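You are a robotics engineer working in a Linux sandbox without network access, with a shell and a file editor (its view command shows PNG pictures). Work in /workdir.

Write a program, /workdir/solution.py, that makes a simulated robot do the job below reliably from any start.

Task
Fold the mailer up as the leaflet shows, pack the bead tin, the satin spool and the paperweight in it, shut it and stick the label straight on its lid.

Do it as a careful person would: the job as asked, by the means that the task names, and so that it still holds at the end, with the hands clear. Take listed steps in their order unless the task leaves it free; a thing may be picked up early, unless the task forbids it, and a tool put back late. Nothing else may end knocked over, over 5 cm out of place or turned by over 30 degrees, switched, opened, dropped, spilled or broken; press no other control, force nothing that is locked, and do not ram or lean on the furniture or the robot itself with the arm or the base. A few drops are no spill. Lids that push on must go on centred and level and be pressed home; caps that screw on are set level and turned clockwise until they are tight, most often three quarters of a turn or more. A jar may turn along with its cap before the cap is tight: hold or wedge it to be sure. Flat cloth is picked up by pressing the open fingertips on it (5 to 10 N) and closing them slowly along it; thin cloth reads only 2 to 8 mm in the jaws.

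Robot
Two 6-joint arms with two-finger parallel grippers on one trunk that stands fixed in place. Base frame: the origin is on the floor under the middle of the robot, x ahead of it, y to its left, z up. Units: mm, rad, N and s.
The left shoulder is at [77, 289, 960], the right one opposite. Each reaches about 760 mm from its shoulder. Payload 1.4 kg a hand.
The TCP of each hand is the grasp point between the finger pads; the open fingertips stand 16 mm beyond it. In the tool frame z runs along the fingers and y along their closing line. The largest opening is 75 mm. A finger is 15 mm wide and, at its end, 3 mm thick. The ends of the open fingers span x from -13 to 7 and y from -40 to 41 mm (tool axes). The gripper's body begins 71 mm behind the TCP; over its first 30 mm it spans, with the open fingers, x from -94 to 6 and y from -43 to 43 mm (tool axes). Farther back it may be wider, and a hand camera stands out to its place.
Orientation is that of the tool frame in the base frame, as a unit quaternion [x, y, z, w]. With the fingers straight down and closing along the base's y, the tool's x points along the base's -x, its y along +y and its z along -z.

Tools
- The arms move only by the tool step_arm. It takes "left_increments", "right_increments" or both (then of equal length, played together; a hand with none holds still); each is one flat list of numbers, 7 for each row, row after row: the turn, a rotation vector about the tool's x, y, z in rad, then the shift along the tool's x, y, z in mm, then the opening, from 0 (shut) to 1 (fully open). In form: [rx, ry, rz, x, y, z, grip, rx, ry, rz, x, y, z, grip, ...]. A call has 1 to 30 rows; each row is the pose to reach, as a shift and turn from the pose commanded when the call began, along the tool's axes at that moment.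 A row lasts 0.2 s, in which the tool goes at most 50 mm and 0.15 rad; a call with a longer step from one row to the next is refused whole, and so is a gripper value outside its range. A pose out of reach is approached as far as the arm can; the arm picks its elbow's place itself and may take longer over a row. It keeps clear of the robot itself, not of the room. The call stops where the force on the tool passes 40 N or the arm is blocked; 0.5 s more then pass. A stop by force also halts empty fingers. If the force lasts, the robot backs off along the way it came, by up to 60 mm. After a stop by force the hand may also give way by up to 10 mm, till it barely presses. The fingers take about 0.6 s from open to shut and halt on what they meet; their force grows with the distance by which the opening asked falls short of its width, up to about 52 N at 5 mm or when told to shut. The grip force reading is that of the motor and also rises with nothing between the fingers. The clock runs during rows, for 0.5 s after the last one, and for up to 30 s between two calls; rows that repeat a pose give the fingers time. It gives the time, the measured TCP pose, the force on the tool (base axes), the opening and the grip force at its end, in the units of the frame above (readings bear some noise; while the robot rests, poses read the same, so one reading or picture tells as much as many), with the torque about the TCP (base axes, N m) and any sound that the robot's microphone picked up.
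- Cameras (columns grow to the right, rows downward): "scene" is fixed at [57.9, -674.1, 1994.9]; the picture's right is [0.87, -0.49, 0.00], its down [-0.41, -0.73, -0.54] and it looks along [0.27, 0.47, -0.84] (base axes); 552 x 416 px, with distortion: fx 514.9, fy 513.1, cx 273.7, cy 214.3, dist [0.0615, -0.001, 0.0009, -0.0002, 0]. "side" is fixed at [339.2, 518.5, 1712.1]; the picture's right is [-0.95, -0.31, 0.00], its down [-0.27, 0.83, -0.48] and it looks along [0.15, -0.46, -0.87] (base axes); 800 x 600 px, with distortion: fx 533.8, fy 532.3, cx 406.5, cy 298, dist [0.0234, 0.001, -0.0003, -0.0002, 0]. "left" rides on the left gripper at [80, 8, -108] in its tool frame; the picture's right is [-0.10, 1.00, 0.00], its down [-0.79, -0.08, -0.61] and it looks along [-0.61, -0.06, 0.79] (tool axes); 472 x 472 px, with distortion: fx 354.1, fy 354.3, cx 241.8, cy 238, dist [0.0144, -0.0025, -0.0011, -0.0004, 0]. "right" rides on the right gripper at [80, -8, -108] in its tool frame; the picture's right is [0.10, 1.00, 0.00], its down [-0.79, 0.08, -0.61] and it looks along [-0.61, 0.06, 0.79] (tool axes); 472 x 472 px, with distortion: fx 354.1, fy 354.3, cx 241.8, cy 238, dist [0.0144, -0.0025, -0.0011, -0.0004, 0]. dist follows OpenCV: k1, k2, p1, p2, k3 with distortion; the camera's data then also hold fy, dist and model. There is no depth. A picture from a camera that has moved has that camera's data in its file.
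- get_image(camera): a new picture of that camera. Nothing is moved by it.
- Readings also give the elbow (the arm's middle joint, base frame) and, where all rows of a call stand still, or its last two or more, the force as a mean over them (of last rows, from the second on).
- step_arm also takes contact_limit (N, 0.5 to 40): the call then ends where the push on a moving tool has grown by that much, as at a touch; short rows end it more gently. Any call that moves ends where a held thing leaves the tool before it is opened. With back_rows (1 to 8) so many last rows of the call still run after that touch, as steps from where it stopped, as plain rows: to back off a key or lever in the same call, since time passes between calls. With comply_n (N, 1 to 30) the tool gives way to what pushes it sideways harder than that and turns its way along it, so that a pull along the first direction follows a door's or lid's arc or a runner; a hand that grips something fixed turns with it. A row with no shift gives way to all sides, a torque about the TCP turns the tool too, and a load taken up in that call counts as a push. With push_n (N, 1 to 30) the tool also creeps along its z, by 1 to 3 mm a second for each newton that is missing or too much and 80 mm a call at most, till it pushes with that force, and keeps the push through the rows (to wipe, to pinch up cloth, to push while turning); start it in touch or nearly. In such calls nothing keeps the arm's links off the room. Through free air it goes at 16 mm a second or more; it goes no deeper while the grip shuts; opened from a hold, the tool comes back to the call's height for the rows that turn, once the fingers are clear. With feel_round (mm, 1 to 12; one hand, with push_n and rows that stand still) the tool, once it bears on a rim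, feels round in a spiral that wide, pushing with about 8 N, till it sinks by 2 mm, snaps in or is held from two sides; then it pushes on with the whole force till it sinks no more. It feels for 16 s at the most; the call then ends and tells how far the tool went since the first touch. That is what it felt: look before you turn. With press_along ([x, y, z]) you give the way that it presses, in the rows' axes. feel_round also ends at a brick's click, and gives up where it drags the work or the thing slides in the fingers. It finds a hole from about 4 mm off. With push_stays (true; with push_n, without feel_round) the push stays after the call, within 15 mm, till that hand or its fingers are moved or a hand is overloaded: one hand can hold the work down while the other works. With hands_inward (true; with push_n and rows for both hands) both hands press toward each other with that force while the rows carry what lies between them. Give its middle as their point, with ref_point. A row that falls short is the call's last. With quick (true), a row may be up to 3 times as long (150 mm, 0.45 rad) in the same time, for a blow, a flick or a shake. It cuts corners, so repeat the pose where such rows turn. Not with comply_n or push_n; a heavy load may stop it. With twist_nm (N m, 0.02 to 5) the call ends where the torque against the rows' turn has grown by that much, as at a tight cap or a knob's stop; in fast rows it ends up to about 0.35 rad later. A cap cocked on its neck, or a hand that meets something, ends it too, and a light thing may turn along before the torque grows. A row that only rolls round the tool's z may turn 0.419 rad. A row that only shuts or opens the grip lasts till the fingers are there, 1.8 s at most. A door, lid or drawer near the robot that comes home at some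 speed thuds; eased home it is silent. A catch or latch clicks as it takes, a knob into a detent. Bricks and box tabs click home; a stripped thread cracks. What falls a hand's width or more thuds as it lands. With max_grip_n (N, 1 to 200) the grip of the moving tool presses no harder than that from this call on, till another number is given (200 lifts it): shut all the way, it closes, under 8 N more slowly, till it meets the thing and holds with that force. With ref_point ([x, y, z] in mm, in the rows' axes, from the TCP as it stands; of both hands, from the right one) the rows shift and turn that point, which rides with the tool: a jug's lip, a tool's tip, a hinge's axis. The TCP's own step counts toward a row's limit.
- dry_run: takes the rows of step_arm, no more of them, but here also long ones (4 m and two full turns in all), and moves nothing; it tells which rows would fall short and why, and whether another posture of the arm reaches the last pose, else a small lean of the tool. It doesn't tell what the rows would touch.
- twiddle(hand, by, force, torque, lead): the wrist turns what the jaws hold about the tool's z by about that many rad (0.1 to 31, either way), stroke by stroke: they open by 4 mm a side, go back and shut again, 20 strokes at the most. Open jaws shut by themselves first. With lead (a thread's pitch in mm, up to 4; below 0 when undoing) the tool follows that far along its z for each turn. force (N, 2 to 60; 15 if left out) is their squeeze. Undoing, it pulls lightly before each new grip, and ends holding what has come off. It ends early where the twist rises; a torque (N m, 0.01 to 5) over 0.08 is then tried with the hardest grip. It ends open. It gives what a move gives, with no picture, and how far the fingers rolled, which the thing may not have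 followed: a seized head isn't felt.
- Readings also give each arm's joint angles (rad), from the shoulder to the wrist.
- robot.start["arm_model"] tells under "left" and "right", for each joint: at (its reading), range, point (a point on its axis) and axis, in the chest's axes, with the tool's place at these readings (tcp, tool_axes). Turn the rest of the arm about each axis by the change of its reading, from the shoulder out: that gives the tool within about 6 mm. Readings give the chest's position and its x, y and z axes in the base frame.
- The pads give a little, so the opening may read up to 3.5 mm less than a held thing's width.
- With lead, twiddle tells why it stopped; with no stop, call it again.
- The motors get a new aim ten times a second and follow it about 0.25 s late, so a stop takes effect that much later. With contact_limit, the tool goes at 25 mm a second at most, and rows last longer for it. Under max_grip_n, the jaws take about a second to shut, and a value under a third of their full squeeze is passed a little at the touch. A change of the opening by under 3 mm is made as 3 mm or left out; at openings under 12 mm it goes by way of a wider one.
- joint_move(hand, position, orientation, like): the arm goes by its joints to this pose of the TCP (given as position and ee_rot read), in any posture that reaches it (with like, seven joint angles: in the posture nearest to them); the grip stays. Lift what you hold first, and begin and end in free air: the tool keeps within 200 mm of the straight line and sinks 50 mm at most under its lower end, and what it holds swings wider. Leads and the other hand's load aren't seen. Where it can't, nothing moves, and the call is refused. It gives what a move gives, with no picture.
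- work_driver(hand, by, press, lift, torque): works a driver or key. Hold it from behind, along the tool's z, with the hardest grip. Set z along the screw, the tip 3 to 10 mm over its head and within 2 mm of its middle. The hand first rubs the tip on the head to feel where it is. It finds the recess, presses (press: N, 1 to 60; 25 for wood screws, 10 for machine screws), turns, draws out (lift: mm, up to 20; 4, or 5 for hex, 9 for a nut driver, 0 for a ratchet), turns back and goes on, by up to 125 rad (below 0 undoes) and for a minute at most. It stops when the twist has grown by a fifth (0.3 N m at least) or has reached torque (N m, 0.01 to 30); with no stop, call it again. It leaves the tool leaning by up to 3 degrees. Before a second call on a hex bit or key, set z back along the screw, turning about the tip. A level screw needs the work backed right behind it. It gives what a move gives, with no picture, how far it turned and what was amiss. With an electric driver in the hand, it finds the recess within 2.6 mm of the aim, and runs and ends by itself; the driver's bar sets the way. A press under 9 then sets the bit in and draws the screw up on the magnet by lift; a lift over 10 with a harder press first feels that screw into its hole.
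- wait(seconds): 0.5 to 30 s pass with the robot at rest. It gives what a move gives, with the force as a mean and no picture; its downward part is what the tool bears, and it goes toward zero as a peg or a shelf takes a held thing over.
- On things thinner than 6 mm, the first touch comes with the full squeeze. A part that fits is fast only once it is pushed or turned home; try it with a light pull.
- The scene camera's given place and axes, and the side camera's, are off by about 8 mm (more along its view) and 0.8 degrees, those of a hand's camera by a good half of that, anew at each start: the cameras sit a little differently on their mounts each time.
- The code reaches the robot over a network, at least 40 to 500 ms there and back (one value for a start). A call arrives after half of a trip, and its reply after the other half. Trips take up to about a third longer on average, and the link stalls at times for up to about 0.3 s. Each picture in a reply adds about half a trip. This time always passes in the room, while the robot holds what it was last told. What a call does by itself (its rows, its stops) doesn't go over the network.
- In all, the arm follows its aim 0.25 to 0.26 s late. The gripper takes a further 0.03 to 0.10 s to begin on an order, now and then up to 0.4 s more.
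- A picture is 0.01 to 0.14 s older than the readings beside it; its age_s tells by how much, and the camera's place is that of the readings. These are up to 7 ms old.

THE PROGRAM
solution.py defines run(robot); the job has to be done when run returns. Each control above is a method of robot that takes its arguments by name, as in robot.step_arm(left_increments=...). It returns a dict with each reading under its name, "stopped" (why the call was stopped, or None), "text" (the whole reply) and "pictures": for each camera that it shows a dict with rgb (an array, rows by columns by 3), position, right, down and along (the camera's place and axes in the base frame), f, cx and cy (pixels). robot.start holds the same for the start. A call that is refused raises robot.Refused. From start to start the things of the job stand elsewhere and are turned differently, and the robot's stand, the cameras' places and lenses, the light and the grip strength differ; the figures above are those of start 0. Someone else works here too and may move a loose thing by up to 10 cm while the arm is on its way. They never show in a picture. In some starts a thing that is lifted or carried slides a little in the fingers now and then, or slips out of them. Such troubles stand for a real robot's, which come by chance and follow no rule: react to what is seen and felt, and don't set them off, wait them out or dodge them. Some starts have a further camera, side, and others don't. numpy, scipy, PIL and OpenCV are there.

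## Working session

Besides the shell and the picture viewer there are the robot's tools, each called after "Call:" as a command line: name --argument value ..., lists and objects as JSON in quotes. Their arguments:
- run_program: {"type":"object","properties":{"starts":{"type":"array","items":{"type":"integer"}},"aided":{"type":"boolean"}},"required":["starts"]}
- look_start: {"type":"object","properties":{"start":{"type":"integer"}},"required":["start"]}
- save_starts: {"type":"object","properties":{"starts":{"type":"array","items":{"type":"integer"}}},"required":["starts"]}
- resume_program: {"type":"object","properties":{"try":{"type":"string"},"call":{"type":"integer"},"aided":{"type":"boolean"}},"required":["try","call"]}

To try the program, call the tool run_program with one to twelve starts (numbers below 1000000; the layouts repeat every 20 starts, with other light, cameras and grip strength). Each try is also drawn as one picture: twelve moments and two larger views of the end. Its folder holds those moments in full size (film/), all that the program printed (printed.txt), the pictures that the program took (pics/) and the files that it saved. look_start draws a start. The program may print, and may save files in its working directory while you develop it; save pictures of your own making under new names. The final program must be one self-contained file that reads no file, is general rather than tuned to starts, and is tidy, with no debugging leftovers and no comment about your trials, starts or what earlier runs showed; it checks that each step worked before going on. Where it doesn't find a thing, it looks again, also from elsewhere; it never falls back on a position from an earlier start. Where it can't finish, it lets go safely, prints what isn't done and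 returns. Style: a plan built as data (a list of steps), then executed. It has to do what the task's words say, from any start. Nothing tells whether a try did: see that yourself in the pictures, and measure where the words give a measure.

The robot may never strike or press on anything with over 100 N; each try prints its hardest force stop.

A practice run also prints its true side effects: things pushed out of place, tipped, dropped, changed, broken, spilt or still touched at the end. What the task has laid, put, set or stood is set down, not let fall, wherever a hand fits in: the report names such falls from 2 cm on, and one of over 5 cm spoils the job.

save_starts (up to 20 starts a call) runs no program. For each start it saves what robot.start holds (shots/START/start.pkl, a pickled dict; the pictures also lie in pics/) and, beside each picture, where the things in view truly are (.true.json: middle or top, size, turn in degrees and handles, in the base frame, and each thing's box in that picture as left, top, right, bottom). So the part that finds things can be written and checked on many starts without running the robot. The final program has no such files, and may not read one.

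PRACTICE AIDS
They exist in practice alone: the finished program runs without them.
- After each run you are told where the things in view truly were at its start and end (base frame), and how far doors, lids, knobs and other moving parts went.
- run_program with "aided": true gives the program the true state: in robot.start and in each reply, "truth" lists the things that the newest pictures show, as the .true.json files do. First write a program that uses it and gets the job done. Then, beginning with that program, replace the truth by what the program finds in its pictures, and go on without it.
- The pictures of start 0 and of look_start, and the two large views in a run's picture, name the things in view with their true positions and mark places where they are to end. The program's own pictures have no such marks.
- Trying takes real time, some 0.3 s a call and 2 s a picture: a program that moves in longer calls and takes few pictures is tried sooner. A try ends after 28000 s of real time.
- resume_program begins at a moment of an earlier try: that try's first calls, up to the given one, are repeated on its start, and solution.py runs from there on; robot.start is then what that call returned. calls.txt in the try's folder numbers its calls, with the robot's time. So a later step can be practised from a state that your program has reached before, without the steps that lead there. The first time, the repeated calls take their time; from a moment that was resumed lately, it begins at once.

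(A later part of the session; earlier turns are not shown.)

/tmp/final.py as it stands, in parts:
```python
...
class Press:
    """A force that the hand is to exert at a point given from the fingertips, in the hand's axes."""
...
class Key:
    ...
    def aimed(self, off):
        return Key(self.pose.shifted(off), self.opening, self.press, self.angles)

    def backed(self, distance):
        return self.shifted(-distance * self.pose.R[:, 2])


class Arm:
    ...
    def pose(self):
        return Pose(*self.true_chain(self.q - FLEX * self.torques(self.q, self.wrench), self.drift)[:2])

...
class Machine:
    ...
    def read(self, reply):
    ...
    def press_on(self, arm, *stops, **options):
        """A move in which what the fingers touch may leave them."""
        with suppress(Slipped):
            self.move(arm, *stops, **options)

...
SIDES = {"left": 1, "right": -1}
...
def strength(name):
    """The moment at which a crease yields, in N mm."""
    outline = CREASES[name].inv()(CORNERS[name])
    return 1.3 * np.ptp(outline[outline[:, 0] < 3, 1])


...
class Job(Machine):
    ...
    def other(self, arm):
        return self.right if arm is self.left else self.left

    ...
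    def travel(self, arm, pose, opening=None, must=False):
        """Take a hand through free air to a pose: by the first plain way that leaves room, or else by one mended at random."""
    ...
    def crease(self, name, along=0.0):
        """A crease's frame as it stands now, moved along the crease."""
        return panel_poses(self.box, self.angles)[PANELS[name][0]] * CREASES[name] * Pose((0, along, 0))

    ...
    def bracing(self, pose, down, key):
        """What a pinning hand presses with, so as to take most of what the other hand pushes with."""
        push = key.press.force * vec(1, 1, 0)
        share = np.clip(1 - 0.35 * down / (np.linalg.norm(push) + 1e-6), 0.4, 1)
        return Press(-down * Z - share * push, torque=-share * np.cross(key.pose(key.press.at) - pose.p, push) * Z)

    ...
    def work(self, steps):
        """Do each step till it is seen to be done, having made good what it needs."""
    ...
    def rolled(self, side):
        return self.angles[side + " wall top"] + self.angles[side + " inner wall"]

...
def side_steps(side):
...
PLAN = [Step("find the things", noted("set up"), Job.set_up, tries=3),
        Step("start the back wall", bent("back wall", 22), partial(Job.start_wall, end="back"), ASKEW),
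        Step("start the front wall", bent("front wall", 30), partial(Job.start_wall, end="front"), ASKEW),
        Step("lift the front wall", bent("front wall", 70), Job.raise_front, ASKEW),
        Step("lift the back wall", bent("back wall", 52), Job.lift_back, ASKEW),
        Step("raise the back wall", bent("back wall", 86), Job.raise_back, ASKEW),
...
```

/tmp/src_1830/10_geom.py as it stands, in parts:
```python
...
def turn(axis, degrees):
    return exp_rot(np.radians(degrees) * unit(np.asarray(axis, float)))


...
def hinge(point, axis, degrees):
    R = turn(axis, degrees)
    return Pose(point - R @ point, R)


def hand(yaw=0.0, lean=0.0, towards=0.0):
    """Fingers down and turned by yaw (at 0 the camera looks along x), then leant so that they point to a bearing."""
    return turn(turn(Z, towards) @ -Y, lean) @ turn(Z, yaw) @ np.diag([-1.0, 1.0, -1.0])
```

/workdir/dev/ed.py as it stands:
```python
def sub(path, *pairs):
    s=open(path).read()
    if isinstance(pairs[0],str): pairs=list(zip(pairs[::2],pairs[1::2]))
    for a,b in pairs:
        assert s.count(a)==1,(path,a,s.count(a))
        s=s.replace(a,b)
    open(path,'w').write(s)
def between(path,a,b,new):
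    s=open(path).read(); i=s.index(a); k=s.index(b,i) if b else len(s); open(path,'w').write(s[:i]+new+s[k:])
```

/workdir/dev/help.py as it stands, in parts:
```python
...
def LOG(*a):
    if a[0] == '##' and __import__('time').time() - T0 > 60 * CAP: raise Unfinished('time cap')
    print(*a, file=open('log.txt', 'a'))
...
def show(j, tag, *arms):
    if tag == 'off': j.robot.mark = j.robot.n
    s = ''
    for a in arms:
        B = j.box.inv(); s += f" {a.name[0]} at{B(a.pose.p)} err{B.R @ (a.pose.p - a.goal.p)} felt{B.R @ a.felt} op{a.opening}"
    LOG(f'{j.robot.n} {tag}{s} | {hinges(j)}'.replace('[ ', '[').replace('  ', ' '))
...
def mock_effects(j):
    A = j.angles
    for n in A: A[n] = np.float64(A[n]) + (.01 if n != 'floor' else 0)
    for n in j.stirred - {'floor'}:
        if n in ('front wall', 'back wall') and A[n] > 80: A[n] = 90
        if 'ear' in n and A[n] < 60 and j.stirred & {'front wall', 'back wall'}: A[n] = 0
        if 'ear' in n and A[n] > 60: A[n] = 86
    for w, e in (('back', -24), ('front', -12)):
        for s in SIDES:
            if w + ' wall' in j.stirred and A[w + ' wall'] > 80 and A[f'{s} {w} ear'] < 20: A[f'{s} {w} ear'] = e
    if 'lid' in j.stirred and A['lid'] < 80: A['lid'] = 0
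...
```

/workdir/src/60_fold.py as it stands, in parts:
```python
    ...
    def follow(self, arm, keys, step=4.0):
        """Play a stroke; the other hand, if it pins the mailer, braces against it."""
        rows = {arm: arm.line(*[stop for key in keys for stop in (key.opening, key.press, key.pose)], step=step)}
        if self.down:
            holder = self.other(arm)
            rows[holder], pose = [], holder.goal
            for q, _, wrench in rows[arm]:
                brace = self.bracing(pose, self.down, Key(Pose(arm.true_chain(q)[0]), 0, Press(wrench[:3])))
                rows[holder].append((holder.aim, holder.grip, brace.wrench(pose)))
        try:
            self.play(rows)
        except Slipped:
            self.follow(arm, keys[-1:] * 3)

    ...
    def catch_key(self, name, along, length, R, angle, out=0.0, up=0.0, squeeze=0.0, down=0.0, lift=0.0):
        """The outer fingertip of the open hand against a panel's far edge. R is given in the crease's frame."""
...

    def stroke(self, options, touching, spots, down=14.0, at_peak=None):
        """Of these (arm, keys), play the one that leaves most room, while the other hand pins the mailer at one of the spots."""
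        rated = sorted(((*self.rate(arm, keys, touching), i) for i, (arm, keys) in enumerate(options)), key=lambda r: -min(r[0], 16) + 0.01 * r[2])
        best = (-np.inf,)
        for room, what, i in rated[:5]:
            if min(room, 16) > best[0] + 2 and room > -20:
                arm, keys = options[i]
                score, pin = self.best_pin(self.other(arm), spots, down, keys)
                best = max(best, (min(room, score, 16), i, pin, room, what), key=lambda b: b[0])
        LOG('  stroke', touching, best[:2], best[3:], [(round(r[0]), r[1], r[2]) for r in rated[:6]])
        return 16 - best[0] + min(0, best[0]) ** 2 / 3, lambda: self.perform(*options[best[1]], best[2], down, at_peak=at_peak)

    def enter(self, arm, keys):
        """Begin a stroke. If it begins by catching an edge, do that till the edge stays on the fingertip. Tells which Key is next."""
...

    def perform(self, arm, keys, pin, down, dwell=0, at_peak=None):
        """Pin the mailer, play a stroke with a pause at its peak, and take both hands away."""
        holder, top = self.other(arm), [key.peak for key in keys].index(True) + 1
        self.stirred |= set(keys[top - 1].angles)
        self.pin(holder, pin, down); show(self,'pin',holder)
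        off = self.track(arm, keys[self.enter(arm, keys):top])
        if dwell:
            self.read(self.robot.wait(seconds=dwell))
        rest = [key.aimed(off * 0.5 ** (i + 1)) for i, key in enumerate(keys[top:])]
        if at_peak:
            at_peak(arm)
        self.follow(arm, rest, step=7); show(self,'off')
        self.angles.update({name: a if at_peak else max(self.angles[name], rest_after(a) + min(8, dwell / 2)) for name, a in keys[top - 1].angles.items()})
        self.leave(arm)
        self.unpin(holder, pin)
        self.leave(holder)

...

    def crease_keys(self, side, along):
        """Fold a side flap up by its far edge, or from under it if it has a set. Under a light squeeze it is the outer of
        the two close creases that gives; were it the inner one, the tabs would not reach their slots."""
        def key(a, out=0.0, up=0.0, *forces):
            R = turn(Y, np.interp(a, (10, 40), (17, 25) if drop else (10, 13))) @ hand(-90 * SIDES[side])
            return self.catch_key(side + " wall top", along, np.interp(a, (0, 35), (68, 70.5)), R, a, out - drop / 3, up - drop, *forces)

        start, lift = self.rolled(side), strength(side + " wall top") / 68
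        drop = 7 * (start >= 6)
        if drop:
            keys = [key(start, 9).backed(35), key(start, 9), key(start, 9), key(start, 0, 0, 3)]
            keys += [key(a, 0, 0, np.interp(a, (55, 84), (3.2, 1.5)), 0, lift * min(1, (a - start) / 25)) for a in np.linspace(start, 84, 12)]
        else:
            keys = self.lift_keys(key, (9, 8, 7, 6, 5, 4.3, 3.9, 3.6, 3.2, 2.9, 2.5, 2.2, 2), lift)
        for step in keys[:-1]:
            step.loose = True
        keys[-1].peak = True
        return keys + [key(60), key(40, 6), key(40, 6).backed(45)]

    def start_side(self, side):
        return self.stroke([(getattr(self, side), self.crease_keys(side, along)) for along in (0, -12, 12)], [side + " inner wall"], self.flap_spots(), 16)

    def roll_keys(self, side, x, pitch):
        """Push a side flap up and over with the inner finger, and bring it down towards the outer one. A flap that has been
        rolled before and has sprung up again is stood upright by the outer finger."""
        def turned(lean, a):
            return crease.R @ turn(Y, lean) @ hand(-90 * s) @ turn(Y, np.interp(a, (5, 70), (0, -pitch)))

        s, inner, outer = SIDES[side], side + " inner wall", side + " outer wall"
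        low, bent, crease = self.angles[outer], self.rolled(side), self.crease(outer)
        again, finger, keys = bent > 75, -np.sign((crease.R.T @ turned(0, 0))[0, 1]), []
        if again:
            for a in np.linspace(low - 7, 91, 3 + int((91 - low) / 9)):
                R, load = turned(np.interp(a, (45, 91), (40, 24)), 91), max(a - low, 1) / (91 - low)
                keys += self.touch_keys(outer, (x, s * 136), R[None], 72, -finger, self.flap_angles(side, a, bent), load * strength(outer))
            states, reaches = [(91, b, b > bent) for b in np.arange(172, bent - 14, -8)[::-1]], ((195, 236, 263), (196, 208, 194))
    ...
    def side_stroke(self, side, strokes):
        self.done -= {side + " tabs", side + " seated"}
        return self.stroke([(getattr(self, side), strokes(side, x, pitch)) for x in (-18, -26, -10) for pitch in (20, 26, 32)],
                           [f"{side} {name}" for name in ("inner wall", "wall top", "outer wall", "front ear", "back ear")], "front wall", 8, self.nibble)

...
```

```bash
cd /workdir; for d in runs/104_start*; do echo -n "$d "; for sd in right left; do awk -v s="## crease the $sd side" '/^## /{f=index($0,s)} f&&/^## /{printf "|"} f&&/caught/{printf "c"} f&&/ off \|/{printf "o"}' $d/log.txt; echo -n "   "; done; echo; done; awk '/## crease the right side 0/{f=1} f' runs/104_start97/log.txt | grep -v "pin \(left\|right\)\|option\|stroke\| pin [lr] " | sed 's/\[ */[/g; s/  */ /g' | cut -c1-160 | head -48
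```

```text
runs/104_start84 |co   |co   
runs/104_start85 |co   |co|o   
runs/104_start86 |co|o   |co   
runs/104_start87 |co   |co   
runs/104_start88 |co   |co|co|co|co|co|co   
runs/104_start89 |co   |co   
runs/104_start90 |co   |co   
runs/104_start91 |co|o   |co|co|co   
runs/104_start92 |co|co|co|co   |co   
runs/104_start94 |co|co   |co   
runs/104_start97 |co|co|co|co|co|co|co|co      
runs/104_start99 |co|co|co|co|co|o   |co|co|o   
## crease the right side 0 call 490
 best_key 0.0 left [-57.2 -0. 42. ] [0. 1. 0. 1. -0. 0.1 0.1 0. -1. ]
 shift [407. 100.] -10 slide 0
 off aim left [-7.6 -8.9 14.2 -6. -6.4 -4.5]
 state fw=81 bw=77 Lfe=89 Lbe=81 Rfe=85 Rbe=85
 look 20 call 511 box [402.4 95. ] -13 cpu 249 58:23
516 caught r at[11.1 -202.6 30.4] err[-0.9 1.8 2.7] felt[0.4 6.2 -1.4] op24.4 | M413,96,741 -12 t0 Riw=8.1 Rwt=8.5 Row=4.2
517 [84] r at[13.9 -146.3 71.9] err[1.9 0.6 -1.5] felt[-0.5 1.1 -0.3] op23.8 | M413,96,741 -12 t0 Riw=-0.6 Rwt=-0.5 Row=0.5 bw=76.7
518 off | M413,96,741 -12 t0 lid=0.6
 off aim left [-12.6 2.7 5.3 -2. -5. -16.5]
 state fw=81 bw=76 Lfe=89 Lbe=81 Rfe=85 Rbe=85
 look 21 call 526 box [402.9 94.9] -13 cpu 259 59:13
## crease the right side 1 call 526
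531 caught r at[10.7 -202.6 29.9] err[-1.3 1.8 2.2] felt[0.4 6. -1.3] op24.9 | M413,96,741 -12 t0 Riw=8.1 Rwt=8.5 Row=4.2
532 [84] r at[12.3 -140.3 74.1] err[0.3 6.6 0.7] felt[-0.1 0.2 -0.5] op24.4 | M413,96,741 -12 t0 Rwt=-0.5 Row=0.5
533 off | M413,96,741 -12 t0 Riw=-0.5
 state fw=85 bw=76 Lfe=90 Lbe=81 Rfe=85 Rbe=85
 seen fw!81
 look 22 call 541 box [403.5 94.5] -12 cpu 271 00:10
## crease the right side 2 call 541
546 caught r at[-12.2 -202. 31.3] err[-0.2 2.4 3.6] felt[0.3 5.9 -1.7] op24.1 | M414,96,741 -12 t0 Riw=8.9 Rwt=9.3 Row=4.1
547 [84] r at[-11.3 -139.9 73.7] err[0.7 7.1 0.3] felt[-0.2 -0.3 0.3] op23.5 | M414,96,741 -12 t0 Riw=0.2 Rwt=0.0 Row=0.3
548 off | M414,96,741 -12 t0 
 off aim left [-13.2 -2.9 6.9 -5.3 -8.4 -11.9]
 state fw=85 bw=76 Lfe=90 Lbe=81 Rfe=85 Rbe=85
 seen fw!81
 look 23 call 556 box [403.8 94.3] -13 cpu 282 01:04
## crease the right side 3 call 556
561 caught r at[-12. -202.4 30.8] err[0. 2.1 3.1] felt[0.3 5.9 -1.4] op24.1 | M414,96,741 -12 t0 Riw=8.0 Rwt=8.3 Row=4.7
562 [84] r at[-10.8 -140.9 73.7] err[1.2 6. 0.3] felt[-0.3 0.1 -0.5] op23.8 | M414,96,741 -12 t0 Riw=0.1 Rwt=-0.1 Row=0.4
563 off | M414,96,741 -12 t0 
 state fw=85 bw=76 Lfe=89 Lbe=81 Rfe=85 Rbe=84
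 seen fw!81
 look 24 call 572 box [403.9 94.4] -13 cpu 294 02:03
## crease the right side 4 call 572
577 caught r at[-11.3 -201.7 31. ] err[0.7 2.7 3.3] felt[0.1 6.1 -1.8] op24.6 | M414,96,741 -12 t0 Riw=8.9 Rwt=9.3 Row=4.0
578 [84] r at[-10.8 -139.8 73.7] err[1.2 7.2 0.2] felt[-0.1 0.1 -0.3] op24.4 | M414,96,741 -12 t0 Riw=-0.6 Rwt=-0.5 Row=0.5
579 off | M414,96,741 -12 t0 
 state fw=81 bw=76 Lfe=89 Lbe=81 Rfe=85 Rbe=85
 look 25 call 587 box [404.2 94.4] -13 cpu 306 02:58
## crease the right side 5 call 587
592 caught r at[11.1 -202.3 30.6] err[-0.9 2.1 2.9] felt[0.3 6. -1.7] op24.6 | M414,96,741 -12 t0 Riw=8.0 Rwt=8.4 Row=4.7
593 [84] r at[13.9 -140.9 72.7] err[1.9 6.1 -0.7] felt[-0.3 0.2 -0.4] op24.4 | M414,96,741 -12 t0 Rwt=-0.6 Row=0.6
594 off | M414,96,741 -12 t0 Riw=-0.6
 state fw=81 bw=76 Lfe=89 Lbe=81 Rfe=85 Rbe=84
 look 26 call 602 box [404.6 94.4] -12 cpu 318 03:58
## crease the right side 6 call 602
 best_key 0.0 left [-57.5 -0. 42. ] [0. 1. 0. 1. -0. 0.1 0.1 0. -1. ]
```

```bash
cd /workdir; cat > /tmp/an2.py <<'E'
import re,glob,sys
for f in sorted(glob.glob('/workdir/runs/%s_start*/log.txt'%sys.argv[1])):
    L=open(f).read().split('\n'); st={}; cur=None; box=''
    for i,l in enumerate(L):
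        for k,v in re.findall(r'(\w+)=(-?[\d.]+)',l.split('|')[1] if '|' in l else ''): st[k]=float(v)
        if l.startswith('  look'): box=re.sub(r' cpu.*','',l.split('box')[1])
        if l.startswith('##'): cur=l.split()[3] if 'crease' in l else None; S=cur and cur[0].upper()
        if cur and 'caught' in l:
            a=re.search(r'at\[(.*?)\] err\[(.*?)\] felt\[(.*?)\]',l); v=[list(map(float,g.split())) for g in a.groups()]
            s=1 if cur=='left' else -1
            out=f"{f.split('_start')[1][:3]:4}{S} {box:20} at {v[0][0]:5.1f} {s*v[0][1]:6.1f} {v[0][2]:5.1f} err {s*v[1][1]:5.1f} {v[1][2]:4.1f} F {s*v[2][1]:4.1f} {v[2][2]:4.1f} o/t/i {st.get(S+'ow',0):4.1f} {st.get(S+'wt',0):4.1f} {st.get(S+'iw',0):4.1f}"
        elif cur and '[84]' in l and 'out' in dir() and out:
            print(out,'->',st.get(S+'ow',0),st.get(S+'wt',0),st.get(S+'iw',0)); out=None
E
python3 /tmp/an2.py 104; cat dev/e5.py
```

```text
84/ R  [383.5 147.8] 7     at -13.3  203.6  28.6 err  -0.8  0.8 F -6.0 -1.0 o/t/i  3.9  8.3  8.0 -> 3.9 65.2 13.4
84/ L  [378.4  62.1] -20   at -13.0  204.5  25.3 err   0.1 -2.4 F -6.0  0.5 o/t/i  4.8  6.0  5.6 -> 4.8 65.1 12.8
85/ R  [388.7  52.2] 3     at  -0.3  203.1  29.5 err  -1.3  1.8 F -5.8 -1.3 o/t/i  4.7  7.9  7.5 -> 8.7 59.2 11.7
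85/ L  [391.9   1.9] -20   at -12.5  204.5  26.4 err   0.1 -1.3 F -5.8  0.4 o/t/i  4.2  6.5  6.2 -> -0.0 14.9 -0.7
86/ R  [382.2  20.6] -6    at  -0.1  205.0  27.5 err   0.6 -0.2 F -6.2 -0.4 o/t/i  3.4  7.7  7.4 -> -0.0 16.5 -0.5
86/ L  [394.7   4.8] -20   at  -0.7  204.4  27.6 err  -0.0 -0.1 F -5.8  0.4 o/t/i  3.8  7.8  7.5 -> 0.1 68.4 14.5
87/ R  [386.7 117.2] 8     at  11.4  203.6  29.1 err  -0.9  1.3 F -6.0 -0.7 o/t/i  5.0  7.5  7.1 -> 6.7 62.8 12.4
87/ L  [378.7  62.7] -20   at -11.7  204.7  26.4 err   0.3 -1.3 F -6.0  0.2 o/t/i  5.0  6.9  6.5 -> 8.0 62.0 12.2
88/ R  [398.  128.5] 14    at -12.3  204.0  29.3 err  -0.4  1.6 F -6.2 -1.4 o/t/i  4.5  8.2  7.9 -> 8.1 62.4 11.5
88/ L  [400.2 199.9] -10   at -11.5  204.3  24.3 err  -0.1 -3.4 F -5.9  1.8 o/t/i  4.1  6.1  5.8 -> 0.6 -0.6 -0.6
88/ L  [400.1 200. ] -10   at -12.1  204.1  24.5 err  -0.3 -3.2 F -5.8  0.9 o/t/i  4.2  6.2  5.8 -> 0.5 -0.5 -0.5
88/ L  [378.1  63.2] -20   at -11.7  206.8  25.6 err   2.4 -2.1 F -6.6  0.5 o/t/i  3.3  6.9  6.6 -> 0.7 -0.6 -0.6
88/ L  [379.3  64.1] -20   at -12.6  205.5  25.0 err   1.1 -2.7 F -6.3  0.6 o/t/i  3.2  6.8  6.5 -> 0.8 -0.6 -0.6
88/ L  [383.9 156.5] -11   at  -0.1  204.1  25.0 err  -0.3 -2.7 F -5.7  0.9 o/t/i  4.0  6.4  6.0 -> 0.8 -0.1 0.0
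88/ L  [384.2 156. ] -11   at   0.5  203.7  26.6 err  -0.7 -1.2 F -5.7 -0.0 o/t/i  4.9  6.9  6.5 -> 9.3 59.0 12.5
89/ R  [366.1 213. ] -8    at -11.3  204.4  30.1 err  -0.1  2.3 F -6.4 -1.5 o/t/i  3.3  8.9  8.6 -> 0.4 24.2 -1.4
89/ L  [377.1 114.1] -20   at   0.4  203.2  26.5 err  -1.2 -1.3 F -5.9 -0.1 o/t/i  4.0  7.3  6.9 -> 5.2 65.4 12.5
90/ R  [385.6  31.7] 4     at   1.1  203.1  27.8 err  -1.3  0.1 F -5.7 -0.9 o/t/i  4.7  7.1  6.7 -> 4.7 63.8 13.4
90/ L  [378.  50.] -20     at  -1.2  205.5  25.2 err   1.1 -2.6 F -6.1  0.4 o/t/i  4.5  6.2  5.9 -> 5.4 65.1 12.2
91/ R  [385.8  58. ] 2     at -11.8  202.7  29.4 err  -1.7  1.7 F -5.7 -1.2 o/t/i  4.1  7.9  7.7 -> 0.0 20.2 -1.5
91/ L  [377.   53.4] -20   at -14.4  208.0  25.7 err   3.6 -2.0 F -6.7  0.8 o/t/i  3.1  6.9  6.6 -> 0.5 -0.5 -0.5
91/ L  [377.   53.5] -20   at -13.6  207.8  25.5 err   3.4 -2.2 F -6.7  1.8 o/t/i  2.8  7.1  6.8 -> 0.6 -0.4 -0.2
91/ L  [377.3  53.5] -20   at -13.7  208.0  25.7 err   3.6 -2.1 F -6.7  0.3 o/t/i  4.0  6.3  5.9 -> 8.3 59.9 13.3
92/ R  [373.2 106.5] -13   at  11.4  202.4  31.1 err  -2.0  3.4 F -6.0 -1.5 o/t/i  3.9  8.7  8.3 -> 0.4 -0.3 -0.2
92/ R  [374.3 106.8] -13   at  11.6  203.3  29.5 err  -1.1  1.8 F -5.8 -0.9 o/t/i  3.3  8.4  8.1 -> 0.5 -0.5 -0.5
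92/ R  [402.9 110.4] -11   at -11.6  202.9  31.7 err  -1.6  4.0 F -6.4 -2.2 o/t/i  4.0  9.0  8.7 -> 0.0 2.5 -1.6
92/ R  [403.4 110.4] -11   at -11.6  202.1  30.0 err  -2.3  2.2 F -5.8 -0.9 o/t/i  0.0 14.1  9.1 -> 4.5 65.0 12.5
92/ L  [376.3  63.5] -20   at -13.2  204.0  25.9 err  -0.5 -1.8 F -5.9  0.2 o/t/i  4.5  6.6  6.2 -> 4.5 65.6 11.8
94/ R  [366.5 113.3] 6     at -11.9  204.0  26.9 err  -0.4 -0.8 F -5.6  0.0 o/t/i  4.0  7.2  6.8 -> 0.1 2.6 -1.6
94/ R  [366.7 112.9] 6     at -11.8  201.8  28.1 err  -2.6  0.4 F -5.3 -0.2 o/t/i  0.1 14.1  8.8 -> 5.4 66.3 12.4
94/ L  [376.8  62.4] -20   at -14.5  206.4  24.9 err   2.0 -2.8 F -6.4  0.9 o/t/i  3.2  7.0  6.7 -> 8.5 61.0 11.9
97/ R  [402.4  95. ] -13   at  11.1  202.6  30.4 err  -1.8  2.7 F -6.2 -1.4 o/t/i  4.2  8.5  8.1 -> 0.5 -0.5 -0.6
97/ R  [402.9  94.9] -13   at  10.7  202.6  29.9 err  -1.8  2.2 F -6.0 -1.3 o/t/i  4.2  8.5  8.1 -> 0.5 -0.5 8.1
97/ R  [403.5  94.5] -12   at -12.2  202.0  31.3 err  -2.4  3.6 F -5.9 -1.7 o/t/i  4.1  9.3  8.9 -> 0.3 0.0 0.2
97/ R  [403.8  94.3] -13   at -12.0  202.4  30.8 err  -2.1  3.1 F -5.9 -1.4 o/t/i  4.7  8.3  8.0 -> 0.4 -0.1 0.1
97/ R  [403.9  94.4] -13   at -11.3  201.7  31.0 err  -2.7  3.3 F -6.1 -1.8 o/t/i  4.0  9.3  8.9 -> 0.5 -0.5 -0.6
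97/ R  [404.2  94.4] -13   at  11.1  202.3  30.6 err  -2.1  2.9 F -6.0 -1.7 o/t/i  4.7  8.4  8.0 -> 0.6 -0.6 8.0
97/ R  [384.   93.4] 0     at -11.7  202.2  29.5 err  -2.2  1.7 F -5.9 -1.4 o/t/i  4.2  8.2  7.8 -> 0.6 -0.6 -0.6
97/ R  [384.2  93.5] 0     at -11.7  202.6  29.1 err  -1.9  1.3 F -5.7 -1.1 o/t/i  4.7  7.4  7.1 -> 0.5 -0.5 -0.6
99/ R  [380.5 198.6] 8     at  11.5  202.6  30.6 err  -1.8  2.9 F -5.9 -1.5 o/t/i  5.4  8.0  7.5 -> 0.7 -0.6 -0.5
99/ R  [381.1 197.6] 8     at  11.4  201.6  29.9 err  -2.8  2.2 F -5.6 -0.7 o/t/i  5.2  7.6  7.2 -> 0.8 -0.7 -0.7
99/ R  [396.8 211.4] -10   at -11.5  202.9  31.6 err  -1.6  3.8 F -6.0 -1.2 o/t/i  5.2  8.1  7.7 -> 0.6 -0.6 -0.4
99/ R  [396.7 211.1] -10   at -12.0  202.3  30.9 err  -2.1  3.1 F -5.9 -1.0 o/t/i  4.6  8.7  8.3 -> 0.4 -0.0 0.2
99/ R  [417.6 210.1] -10   at -12.1  201.3  33.3 err  -3.1  5.6 F -6.0 -1.8 o/t/i  4.2 10.1  9.7 -> 0.0 11.5 -1.6
99/ L  [391.8 201.7] -10   at -11.6  204.5  25.1 err   0.1 -2.6 F -5.9  0.8 o/t/i  4.2  6.4  6.0 -> 0.6 -0.5 -0.6
99/ L  [392.2 201.2] -10   at -11.1  204.6  24.7 err   0.2 -3.0 F -6.0  0.9 o/t/i  4.1  6.1  5.8 -> 0.3 16.4 -0.7

def hold_test(j, side, lean, opening, careful, push, S, down=4):
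    s, arm = SIDES[side], getattr(j, side)
    R = turn(Y, lean) @ hand(-90 * s)
    corner = vec(0, opening / 2 * np.sign(R[0, 1]), 0)
    crease = j.crease(side + ' wall top', 0)
    def key(a, out=0, up=0, S=0, down=0, L=0):
        radial = vec(cosd(a), 0, sind(a)); edge = np.interp(a, (0, 35), (68, 70.5)) * radial + vec(out, 0, up - CARD / 2 + 2.7 * abs(R[2, 1]))
        return Key(crease * Pose(edge - R @ corner, R), opening, Press(crease.R @ (L * np.cross(radial, Y) - S * radial - down * Z), corner), {side + ' wall top': a})
    def where():
        P = crease.inv() * arm.pose; c = P(corner); d = log_rot(P.R @ R.T)
        return f'x{c[0]:.1f} z{c[2]:.1f} dl{np.degrees(d[1]):.1f} dr{np.degrees(d[0]):.1f}'
    land = [key(0, 5, 30), key(0, 5, 5), key(0, 5), key(0, 5, 0, 0, down)]
    up = [key(a, 0, 0, np.interp(a, (0, 21), (min(9, push), S)), 0, 2 * min(1, a / 14)) for a in (0, 7, 14, 21, 24)]
    room = j.rate(arm, land + up, [side + ' inner wall'])
    if room[0] < 2: LOG('TEST', lean, opening, 'no room', room); return
    j.travel(arm, land[0].pose, opening)
    extra = ''
    if careful:
        j.follow(arm, land[1:] + land[-1:]); extra += where()
        j.follow(arm, [key(0, 0, 0, f, down) for f in (*np.arange(1, push, 2), push)]); extra += ' > ' + where()
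        j.follow(arm, up)
    else: j.follow(arm, land[1:] + [key(0, 0, 0, push, down)] * 2 + up)
    T = j.robot.truth; peak = T.get(f'mailer {side} wall top', {}).get('now')
    for n in range(4):
        e = arm.pose.p - arm.goal.p
        if np.linalg.norm(e) > 11: break
        j.read(j.robot.wait(seconds=1.5))
    else: n = 4
    LOG('TEST', lean, opening, 'c' * careful or '-', push, S, 'held', n, 'top', peak, extra)
    j.follow(arm, [key(10, 0, 0, 1), key(3), key(3, 8), key(3, 8, 30)], step=9)

def experiment(j):
    global JOB
    JOB = j; j.stage = 0; j.tries = Counter(j.tries)
    j.work([PLAN[0]])
    j.shift(j.free_place(400, 110, -6))
    side = 'right'; work = j.crease_keys(side, 0)
    pin = j.best_pin(j.left, j.flap_spots(), 16, work)[1]; j.pin(j.left, pin, 16)
    for v in ((10, 24, 0, 11, 6), (10, 24, 1, 11, 6), (10, 24, 1, 7, 5.5), (14, 24, 1, 7, 5.5), (6, 55, 0, 11, 6), (6, 55, 1, 11, 6), (6, 55, 1, 7, 5.5), (9, 70, 1, 7, 5.5), (3.5, 70, 1, 7, 5.5), (6, 55, 1, 5, 4), (10, 24, 0, 11, 6)):
        try: hold_test(j, side, *v)
        except Failed as e: LOG('TEST fail', v, e); j.regain(j.right)
    j.unpin(j.left, pin); j.leave(j.right); j.leave(j.left)
    print('END')
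```

```bash
cd /workdir; ls runs | grep -o "^[0-9]*" | sort -n | uniq -c | tail -8 | tr '\n' ' '; for r in 102 101 100; do echo == $r; grep -h -A3 "def key(a, out=0.0, up=0.0" $(ls -d runs/${r}_* | head -1)/solution.py | grep "R = " ; grep -h "lift_keys(key, (9, 8, 7, " $(ls -d runs/${r}_* | head -1)/solution.py; python3 /tmp/an2.py $r | cut -c1-6,27-200; done
```

```text
      8 097       6 098       8 099       8 100       4 101      12 102       4 103      12 104 == 102
            R = turn(Y, np.interp(a, (10, 40), (17, 25) if drop else (10, 13))) @ hand(-90 * SIDES[side])
            keys = self.lift_keys(key, (9, 8, 7, 6, 5, 4.3, 3.9, 3.6, 3.2, 2.9, 2.5, 2.2, 2), lift)
72/ R  at   0.4  202.3  31.4 err  -2.2  3.9 F -6.2 -2.0 o/t/i  3.3  9.7  9.4 -> 0.7 -0.6 9.4
72/ R  at   8.5  202.4  30.5 err  -1.7  1.4 F -5.9 -1.0 o/t/i  3.7  8.9  8.6 -> 0.4 -0.4 -0.2
72/ R  at  10.4  202.8  32.7 err  -1.1  2.9 F -6.2 -1.7 o/t/i  4.4  9.4  9.0 -> 0.5 -0.4 -0.3
72/ R  at   9.8  203.3  29.4 err  -0.5 -0.6 F -5.7 -0.1 o/t/i  4.0  8.5  8.2 -> 0.7 -0.6 -0.6
72/ R  at -11.6  201.7  31.4 err  -2.2  1.7 F -5.5 -0.7 o/t/i  3.9  9.4  9.1 -> 0.3 -0.4 -0.3
73/ R  at   0.2  203.6  30.5 err  -0.5  1.4 F -6.0 -1.0 o/t/i  3.2  9.0  8.9 -> 0.2 -0.2 -0.1
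73/ R  at  -1.6  203.6  30.2 err  -0.5  1.3 F -6.1 -1.4 o/t/i  3.6  8.7  8.4 -> -0.0 16.1 -1.5
73/ L  at -14.1  206.7  24.7 err   2.5 -4.2 F -6.5  1.6 o/t/i  3.3  6.5  6.3 -> 8.6 60.0 12.1
74/ R  at -12.5  205.2  32.3 err   1.3  2.5 F -6.7 -2.5 o/t/i  1.7 10.9 10.9 -> 0.6 -0.6 -0.5
75/ R  at  -0.5  203.4  28.5 err  -0.7 -0.2 F -5.9 -0.8 o/t/i  4.6  7.6  7.2 -> 7.5 60.1 13.4
75/ L  at -14.1  206.4  25.9 err   2.1 -2.6 F -6.5 -0.1 o/t/i  2.9  7.5  7.2 -> 0.8 0.0 0.1
75/ L  at  -1.5  203.3  27.2 err  -0.7 -2.4 F -5.8 -0.6 o/t/i  4.6  7.1  6.7 -> 11.4 53.6 13.1
76/ R  at  10.6  203.3  29.9 err  -0.9  1.3 F -5.8 -0.8 o/t/i  4.2  8.0  7.7 -> 0.7 -0.5 -0.5
76/ R  at  12.8  186.9  37.1 err -17.1  7.4 F -2.7 -1.0 o/t/i  0.7 -0.5 -0.5 -> 0.7 -0.5 -0.5
76/ R  at  10.5  203.1  29.7 err  -1.1  1.2 F -5.8 -0.8 o/t/i  3.6  8.6  8.3 -> 0.4 -0.2 -0.1
76/ R  at  10.1  202.8  30.7 err  -1.2  1.1 F -5.6 -0.8 o/t/i  4.0  8.7  8.4 -> 0.8 -0.6 -0.6
76/ R  at   9.9  202.6  32.4 err  -1.3  2.5 F -5.9 -1.6 o/t/i  4.6  8.7  8.3 -> 0.2 -0.3 -0.2
76/ R  at  10.4  203.3  29.7 err  -0.8  0.5 F -5.7 -0.4 o/t/i  3.7  8.5  8.2 -> -0.0 20.1 -1.5
76/ L  at -12.3  203.4  28.2 err  -0.7 -0.8 F -5.6  0.8 o/t/i  4.5  7.3  6.9 -> 0.8 -0.6 -0.6
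76/ L  at -11.8  203.4  28.8 err  -0.6 -0.4 F -5.6 -0.4 o/t/i  4.3  7.7  7.4 -> 0.8 -0.6 -0.6
76/ L  at -12.3  202.7  29.2 err  -1.3 -0.2 F -5.6 -0.0 o/t/i  4.3  7.9  7.5 -> 0.3 -0.1 0.0
76/ L  at -14.1  205.8  27.1 err   1.6 -1.5 F -6.3 -0.3 o/t/i  2.7  8.1  8.0 -> 0.3 -0.4 -0.2
76/ L  at  -1.8  203.3  29.0 err  -0.6 -0.7 F -5.8 -0.1 o/t/i  4.2  8.0  7.6 -> 0.4 -0.5 7.6
76/ L  at  -1.2  203.1  28.4 err  -0.9 -0.8 F -5.5 -0.3 o/t/i  3.9  8.0  7.7 -> -0.0 18.7 -0.4
77/ R  at  -0.8  203.0  28.7 err  -1.0 -0.8 F -5.8 -0.7 o/t/i  4.3  7.6  7.2 -> 0.0 13.1 -1.5
77/ L  at -14.1  206.5  26.5 err   2.3 -2.0 F -6.5 -0.1 o/t/i  3.2  7.1  6.8 -> 0.3 -0.4 -0.3
77/ L  at -13.0  203.7  25.5 err  -0.6 -2.7 F -5.7  0.5 o/t/i  4.0  6.3  6.0 -> -0.0 11.9 -0.7
78/ R  at  -1.4  203.4  30.1 err  -0.7  1.2 F -6.1 -1.5 o/t/i  4.3  8.0  7.7 -> 0.0 15.2 -0.6
78/ L  at -14.1  206.5  26.7 err   2.3 -1.8 F -6.5  0.4 o/t/i  3.0  7.6  7.3 -> 0.8 -0.3 -0.2
78/ L  at -12.7  203.5  26.8 err  -0.7 -1.8 F -5.7  1.2 o/t/i  4.5  6.8  6.4 -> 4.5 64.0 12.8
79/ R  at  13.0  204.9  30.8 err   0.6  2.6 F -6.1 -1.1 o/t/i  3.7  9.2  8.9 -> 0.5 -0.2 -0.1
79/ R  at  -0.4  201.1  32.8 err  -2.9  3.6 F -5.9 -1.5 o/t/i  3.0 11.2 10.9 -> 0.4 -0.5 -0.4
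79/ R  at   1.9  202.0  32.5 err  -2.2  3.8 F -6.2 -1.6 o/t/i  3.6 10.5 10.2 -> 0.8 -0.6 -0.5
79/ R  at  14.6  203.9  33.2 err  -0.1  3.8 F -6.2 -1.4 o/t/i  2.9 10.9 10.7 -> 0.7 -0.4 -0.3
79/ R  at  12.6  205.4  31.0 err   1.3  2.0 F -6.5 -1.1 o/t/i  3.6  9.3  9.1 -> 0.4 -0.4 -0.3
79/ R  at  13.2  204.5  33.0 err   0.4  3.8 F -6.4 -1.7 o/t/i  3.5 10.6 10.3 -> 0.7 -0.4 10.3
79/ R  at  -0.1  202.6  29.6 err  -1.7  1.2 F -6.1 -1.8 o/t/i  4.2  8.7  8.4 -> 0.0 14.6 -1.5
79/ L  at -10.8  204.3  25.6 err  -0.1 -2.4 F -5.7  0.2 o/t/i  4.1  7.0  6.6 -> 0.0 16.8 -1.1
80/ R  at   0.7  202.9  28.7 err  -1.4  0.8 F -5.7 -0.7 o/t/i  3.9  8.1  7.7 -> 0.0 14.4 -0.7
80/ L  at  -1.2  204.1  26.5 err  -0.2 -1.9 F -5.9 -0.4 o/t/i  3.8  6.9  6.6 -> 0.3 20.9 -1.5
82/ R  at  -0.9  203.3  28.0 err  -1.3  1.2 F -5.8 -0.5 o/t/i  3.7  8.1  7.7 -> 0.4 -0.4 -0.4
82/ R  at  -1.2  202.7  29.6 err  -1.5  0.9 F -5.7 -0.6 o/t/i  3.0  9.8  9.5 -> 0.5 -0.5 -0.5
82/ R  at   9.3  203.1  29.9 err  -1.2  1.4 F -5.8 -0.6 o/t/i  3.8  9.2  8.9 -> 0.5 -0.5 -0.5
82/ R  at   9.1  202.6  31.0 err  -1.6  2.1 F -5.9 -1.0 o/t/i  3.3 10.2  9.9 -> 0.4 -0.2 -0.0
82/ R  at   9.1  202.7  32.5 err  -1.4  3.6 F -6.1 -1.6 o/t/i  4.8  9.2  8.8 -> 0.5 -0.2 8.8
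82/ R  at -12.0  203.0  29.9 err  -1.4  2.1 F -6.0 -1.1 o/t/i  4.0  8.7  8.4 -> 0.3 0.0 0.2
82/ R  at -12.3  202.6  30.7 err  -1.8  3.0 F -5.9 -1.6 o/t/i  3.7  9.5  9.1 -> 0.3 -0.0 0.1
== 101
            R = turn(Y, np.interp(a, (10, 40), (17, 25 if drop else 17))) @ hand(-90 * SIDES[side])
            keys = self.lift_keys(key, (9, 8, 7, 6, 5, 4.3, 3.9, 3.6, 3.2, 2.9, 2.5, 2.2, 2), lift)
== 100
            R = turn(Y, np.interp(a, (10, 40), (17, 25 if drop else 17))) @ hand(-90 * SIDES[side])
            keys = self.lift_keys(key, (9, 8, 7, 6, 5, 4.3, 3.9, 3.6, 3.2, 2.9, 2.5, 2.2, 2), lift)
60/ R  at  -1.9  204.3  29.7 err  -0.3 -0.2 F -6.1 -0.7 o/t/i  4.2  7.8  7.5 -> 0.1 9.8 -1.6
60/ L  at -12.4  206.3  30.2 err   1.6  0.9 F -7.2 -2.9 o/t/i  4.6  6.5  6.2 -> 0.8 -0.3 -0.2
60/ L  at  11.8  204.1  32.4 err   0.0  0.7 F -6.0 -0.7 o/t/i  3.0  9.5  9.3 -> 0.2 14.8 -0.0
62/ R  at   0.6  202.6  32.1 err  -2.1  3.0 F -6.1 -1.6 o/t/i  3.5  9.3  9.1 -> 0.5 -0.2 -0.1
62/ R  at   0.4  202.6  32.7 err  -1.9  2.6 F -6.3 -1.9 o/t/i  2.9 10.0  9.8 -> 0.6 -0.4 -0.3
62/ R  at   1.5  203.1  31.1 err  -1.4  1.1 F -6.2 -0.8 o/t/i  3.7  8.4  8.1 -> 0.5 -0.2 -0.1
62/ L  at  11.5  205.7  25.4 err   0.6 -2.2 F -6.1  0.7 o/t/i  3.8  5.5  5.2 -> 0.1 25.1 -1.4
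63/ R  at  -0.2  204.2  30.4 err  -0.7  2.1 F -6.3 -1.9 o/t/i  3.1  8.6  8.5 -> 0.4 -0.1 0.0
63/ R  at   0.2  203.7  30.7 err  -1.1  2.1 F -6.3 -1.5 o/t/i  3.5  8.6  8.4 -> 0.2 21.3 -1.5
63/ L  at  11.4  206.7  23.1 err   1.3 -2.8 F -6.3  0.6 o/t/i  3.1  5.2  4.9 -> 0.9 -0.1 0.0
63/ L  at  -0.8  204.6  27.7 err  -0.6  0.2 F -5.8 -0.2 o/t/i  3.1  7.4  7.1 -> 0.6 -0.4 -0.3
63/ L  at  10.9  205.9  25.8 err   0.9 -2.2 F -6.2  0.4 o/t/i  3.6  5.9  5.7 -> 0.5 -0.6 -0.5
65/ R  at   0.3  203.8  30.2 err  -0.8  0.6 F -6.2 -1.1 o/t/i  3.3  8.1  7.8 -> 0.0 17.4 -1.5
65/ L  at  10.1  204.9  28.4 err   0.3 -1.4 F -6.2 -0.3 o/t/i  2.0  8.0  7.7 -> 0.0 26.3 -0.9
68/ R  at   9.7  204.4  30.9 err  -0.3  1.8 F -6.3 -1.0 o/t/i  3.0  8.8  8.5 -> 0.5 -0.1 0.0
68/ R  at  10.2  203.8  32.6 err  -0.7  2.6 F -6.5 -1.6 o/t/i  4.1  8.7  8.4 -> 0.5 -0.1 -0.0
68/ R  at   9.6  203.8  32.5 err  -0.6  2.1 F -6.3 -1.6 o/t/i  3.6  9.1  8.8 -> 0.4 -0.4 -0.4
68/ L  at  12.5  208.3  25.6 err   3.1 -1.9 F -6.4  1.1 o/t/i  2.7  6.8  6.7 -> 0.2 -0.2 -0.1
68/ L  at  10.5  205.4  26.0 err   0.5 -2.3 F -6.1  1.0 o/t/i  3.4  6.4  6.3 -> 0.4 -0.4 -0.3
68/ L  at  -0.8  206.1  25.8 err   1.5 -3.7 F -6.3  1.5 o/t/i  3.4  6.6  6.3 -> 0.3 16.5 -1.5
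71/ R  at   9.6  204.4  29.6 err  -0.5  1.1 F -6.2 -1.1 o/t/i  3.0  7.9  7.6 -> 0.6 -0.3 -0.1
71/ R  at  10.5  204.1  30.4 err  -0.7  1.5 F -6.5 -1.6 o/t/i  3.4  7.9  7.6 -> 0.3 -0.4 -0.3
71/ R  at  10.9  204.2  30.7 err  -0.8  2.8 F -6.7 -2.1 o/t/i  3.6  8.0  7.8 -> 0.4 -0.1 0.1
71/ L  at  14.0  209.1  24.6 err   3.9 -2.5 F -6.5  0.5 o/t/i  2.7  6.2  6.0 -> 0.1 -0.2 -0.0
71/ L  at  14.3  206.3  27.9 err   1.4 -0.4 F -5.9 -0.5 o/t/i  4.3  7.8  7.4 -> 12.3 58.2 12.1
74/ R  at  -1.2  203.9  30.1 err  -0.7  0.5 F -6.0 -0.7 o/t/i  1.9  9.1  8.8 -> 0.0 19.0 -1.4
74/ L  at  11.2  205.8  26.7 err   1.0 -2.3 F -6.1  0.5 o/t/i  3.5  6.5  6.2 -> 0.1 74.4 13.4
77/ R  at  -1.6  203.3  29.5 err  -1.7  1.4 F -5.9 -1.1 o/t/i  3.4  8.1  7.9 -> 0.3 17.2 -1.5
77/ L  at  11.0  205.8  24.2 err   0.6 -3.0 F -6.1  0.9 o/t/i  3.8  4.8  4.5 -> 0.7 -0.2 -0.1
77/ L  at  11.5  204.7  27.6 err   0.2 -2.3 F -6.2  0.7 o/t/i  5.0  6.0  5.6 -> 8.7 64.5 11.0
```

```bash
cd /workdir; cp -r src /tmp/src_1940; grep -n "def hinge" -A4 src/10_geom.py; python3 - <<'E'
exec(open('dev/ed.py').read())
between('src/60_fold.py','    def crease_keys(','    def roll_keys(','''    def crease_keys(self, side, along):
        """Fold a side flap up by its far edge, with the fingertip below that edge. Under a light squeeze it is the outer of
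        the two close creases that gives; were it the inner one, the tabs would not reach their slots."""
        def key(a, out=0.0, squeeze=0.0, lift=0.0):
            R = turn(Y, np.interp(a, (10, 40), (17, 25))) @ hand(-90 * SIDES[side])
            return self.catch_key(side + " wall top", along, np.interp(a, (0, 35), (68, 70.5)), R, a, out - 2.3, -7, squeeze, 0, lift)

        low, lift = self.rolled(side), strength(side + " wall top") / 68
        start = max(low, 8)
        keys = [key(start, 10).backed(35), key(start, 10), key(start, 10), key(start, 0, 2.5)]
        keys += [key(a, 0, np.interp(a, (55, 84), (3.2, 1.5)), lift * min(1, (a - low) / 25)) for a in np.linspace(start, 84, 12)]
        for step in keys[:-1]:
            step.loose = True
        keys[-1].peak = True
        return keys + [key(60), key(40, 6), key(40, 6).backed(45)]

    def get_under(self, arm, keys):
        """Begin a side flap's stroke. If the flap lies flat, the hand that holds the front wall tips the mailer up meanwhile."""
        holder, axis, down = self.other(arm), self.crease("back wall"), self.down
        level = holder.goal
        tipped = hinge(axis.p, self.box.R[:, 1], np.clip(11 - 1.2 * self.rolled(arm.name), 0, 11)) * level
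        self.travel(arm, keys[0].pose, keys[0].opening)
        self.press_on(holder, Press(), level, tipped, tipped, step=4, swing=2); show(self, 'tipped', holder)
        self.down = 0
        self.follow(arm, keys[1:3]); show(self, 'beside', arm)
        self.follow(arm, [keys[3].aimed(keys[2].pose.p - arm.pose.p)] * 3); show(self, 'under', arm)
        self.down = down
        self.press_on(holder, level, self.bracing(level, down, keys[3]), level, level, step=4, swing=2); show(self, 'caught', arm)
        return 4

    def start_side(self, side):
        return self.stroke([(getattr(self, side), self.crease_keys(side, along)) for along in (-12, 0, 12)], [side + " inner wall"], "front wall", 8,
                           begin=self.get_under)

''')
sub('src/60_fold.py','''        if self.down:
            holder = self.other(arm)''','''        if self.holder:
            holder = self.other(arm)''',
'def stroke(self, options, touching, spots, down=14.0, at_peak=None):','def stroke(self, options, touching, spots, down=14.0, **ways):',
'best[2], down, at_peak=at_peak)','best[2], down, **ways)',
'def perform(self, arm, keys, pin, down, dwell=0, at_peak=None):','def perform(self, arm, keys, pin, down, dwell=0, begin=None, at_peak=None):',
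'keys[self.enter(arm, keys):top]','keys[(begin or self.enter)(arm, keys):top]',
'"front wall", 8, self.nibble)','"front wall", 8, at_peak=self.nibble)')
E
cat > dev/e6.py <<'E'

def experiment(j):
    global JOB
    JOB = j; j.stage = 0; j.tries = Counter(j.tries)
    j.work([PLAN[0], PLAN[2], PLAN[3]])
    for side in ('right', 'left'):
        step = side_steps(side)[0].needs[0]._replace(tries=2)
        try: j.work([step])
        except Unfinished as e: LOG('STOP', e)
    print('END')
E
./build.sh dev/e6.py; export OMP_NUM_THREADS=1 OPENBLAS_NUM_THREADS=1; MD=/tmp/mock1 python3 dev/mock.py 14; awk '/## crease/{f=1} f' /tmp/mock1/log.txt | sed 's/\[ */[/g; s/  */ /g; s/np.float64//g' | cut -c1-190
```

```text
100:def hinge(point, axis, degrees):
101-    R = turn(axis, degrees)
102-    return Pose(point - R @ point, R)
103-
104-
END
mock 14 t 330 cpu 27 ok
## crease the right side 0 call 69
 pin left [-54. 18. 42.1] 22 [0. 1. 0.] [0. 0. -1.] twist 0.0 (47, 'stand')
 stroke ['right inner wall'] ((-14.070458438303262), 0) ((-14.070458438303262), 'stand') [(-14, 'stand', 0), (-14, 'stand', 1), (-14, 'stand', 2)]
 option [350. 110.] -25 96.1
 pin left [-54. 18. 42.1] 22 [0. 1. 0.] [0. 0. -1.] twist 0.0 (47, 'other arm')
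 stroke ['right inner wall'] (16, 1) ((21.71666515588653), 'stand') [(22, 'stand', 1), (20, 'board', 2), (10, 'stand', 0)]
 option [347. 100.] -10 0.0
 best_key 0.0 left [-54. -0. 42.1] [0. 1. 0. 1. -0. 0. 0. 0. -1.]
 shift [347. 100.] -10 slide 0
 state fw=90 Lfe=-12 Rfe=-12
 look 6 call 82 box [347. 100.] -10 cpu 23 38:13
 pin left [-54. 18. 42.1] 22 [0. 1. 0.] [-0. 0. -1.] twist 0.0 (46, 'other arm')
 stroke ['right inner wall'] (16, 1) ((21.725138940216922), 'stand') [(22, 'stand', 1), (20, 'board', 2), (10, 'stand', 0)]
86 pin l at[-54. 18. 42.1] err[0. 0. 0.] felt[-0.2 -0.3 -0.2] op2.6 | 
88 tipped l at[-44.3 18. 61.7] err[0. 0. 0.] felt[-0. -0. 0.] op2.6 | 
89 beside r at[0. -215.4 7. ] err[0. 0. 0.] felt[0. -0. 0.] op24.0 | 
90 under r at[0. -205.4 7. ] err[0. 0. 0.] felt[0.1 0.5 0.2] op24.0 | 
91 caught r at[0. -205.4 7. ] err[0. 0. 0.] felt[0.1 0.5 0.2] op24.0 | 
92 [84] r at[-0. -145.4 69.4] err[0. 0. 0.] felt[-0. -0. 0.] op24.0 | 
93 off | 
 state fw=90 Lfe=-12 Rfe=-12 Rwt=43
 look 7 call 98 box [347. 100.] -10 cpu 24 38:14
## crease the left side 0 call 98
 pin right [-54. -15.2 42.5] 22 [-0. -1. -0.3] [-0. 0.3 -1. ] twist 0.0 (49, 'front wall')
 stroke ['left inner wall'] ((-15.219997564098577), 2) ((-15.219997564098577), 'feeder') [(-15, 'feeder', 2), (-17, 'feeder', 1), (-18, 'feeder', 0)]
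 option [347. 100.] -10 108.4
 pin right [-54. -35. 42.1] 22 [-0. -1. -0.] [-0. 0. -1.] twist 0.0 (45, 'right front ear')
 stroke ['left inner wall'] ((-8.735186047046135), 0) ((-8.735186047046135), 'feeder') [(-9, 'feeder', 0), (-14, 'feeder', 1), (-14, 'feeder', 2)]
 option [350. 100.] -20 50.2
 pin right [-54. -35. 42.1] 22 [-0. -1. -0.] [-0. 0. -1.] twist 0.0 (45, 'right front ear')
 stroke ['left inner wall'] ((-5.007895153424367), 0) ((-5.007895153424367), 'feeder') [(-5, 'feeder', 0), (-14, 'feeder', 1), (-16, 'feeder', 2)]
 option [355. 100.] -20 29.4
 pin right [-54. -35. 42.1] 22 [-0. -1. -0.] [-0. 0. -1.] twist 0.0 (45, 'right front ear')
 stroke ['left inner wall'] ((8.19739372974092), 0) ((8.19739372974092), 'feeder') [(8, 'feeder', 0), (-4, 'feeder', 1), (-13, 'feeder', 2)]
 option [350. 100.] -24 7.8
 best_key 0.0 left [-54. -0. 42.1] [0. 1. 0. 1. -0. -0. -0. 0. -1.]
 shift [350. 100.] -24 drag 0
103 pinched l at[-54. -0. 42.1] err[0. 0. 0.] felt[-0. -0. 0.] op2.6 | 
104 dragged l at[-49.4 13.6 42.1] err[0. 0. 0.] felt[-0. -0. 0.] op2.6 | 
 state fw=90 Lfe=-12 Rfe=-12 Rwt=43
 look 8 call 108 box [350. 100.] -24 cpu 26 38:16
 pin right [-54. -35. 42.1] 22 [-0. -1. -0.] [-0. 0. -1.] twist 0.0 (45, 'right front ear')
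 stroke ['left inner wall'] ((8.199151024658526), 0) ((8.199151024658526), 'feeder') [(8, 'feeder', 0), (-4, 'feeder', 1), (-13, 'feeder', 2)]
112 pin r at[-54. -35. 42.1] err[0. 0. 0.] felt[-0.1 0. -0. ] op48 | 
114 tipped r at[-44.4 -35. 61.6] err[0. 0. 0.] felt[0. -0. 0.] op48 | 
115 beside l at[12. 215.4 7. ] err[0. 0. 0.] felt[-0. 0. 0.] op24.0 | 
116 under l at[12. 205.4 7. ] err[0. 0. 0.] felt[-0. 0. 0.] op24.0 | 
117 caught l at[12. 205.4 7. ] err[0. 0. 0.] felt[-0. 0. 0.] op24.0 | 
118 [84] l at[12. 145.4 69.4] err[0. 0. 0.] felt[-0.2 0.2 -0.3] op24.0 | 
119 off | 
 state fw=90 Lfe=-12 Lwt=43 Rfe=-12 Rwt=43
 look 9 call 125 box [350. 100.] -24 cpu 28 38:17
```

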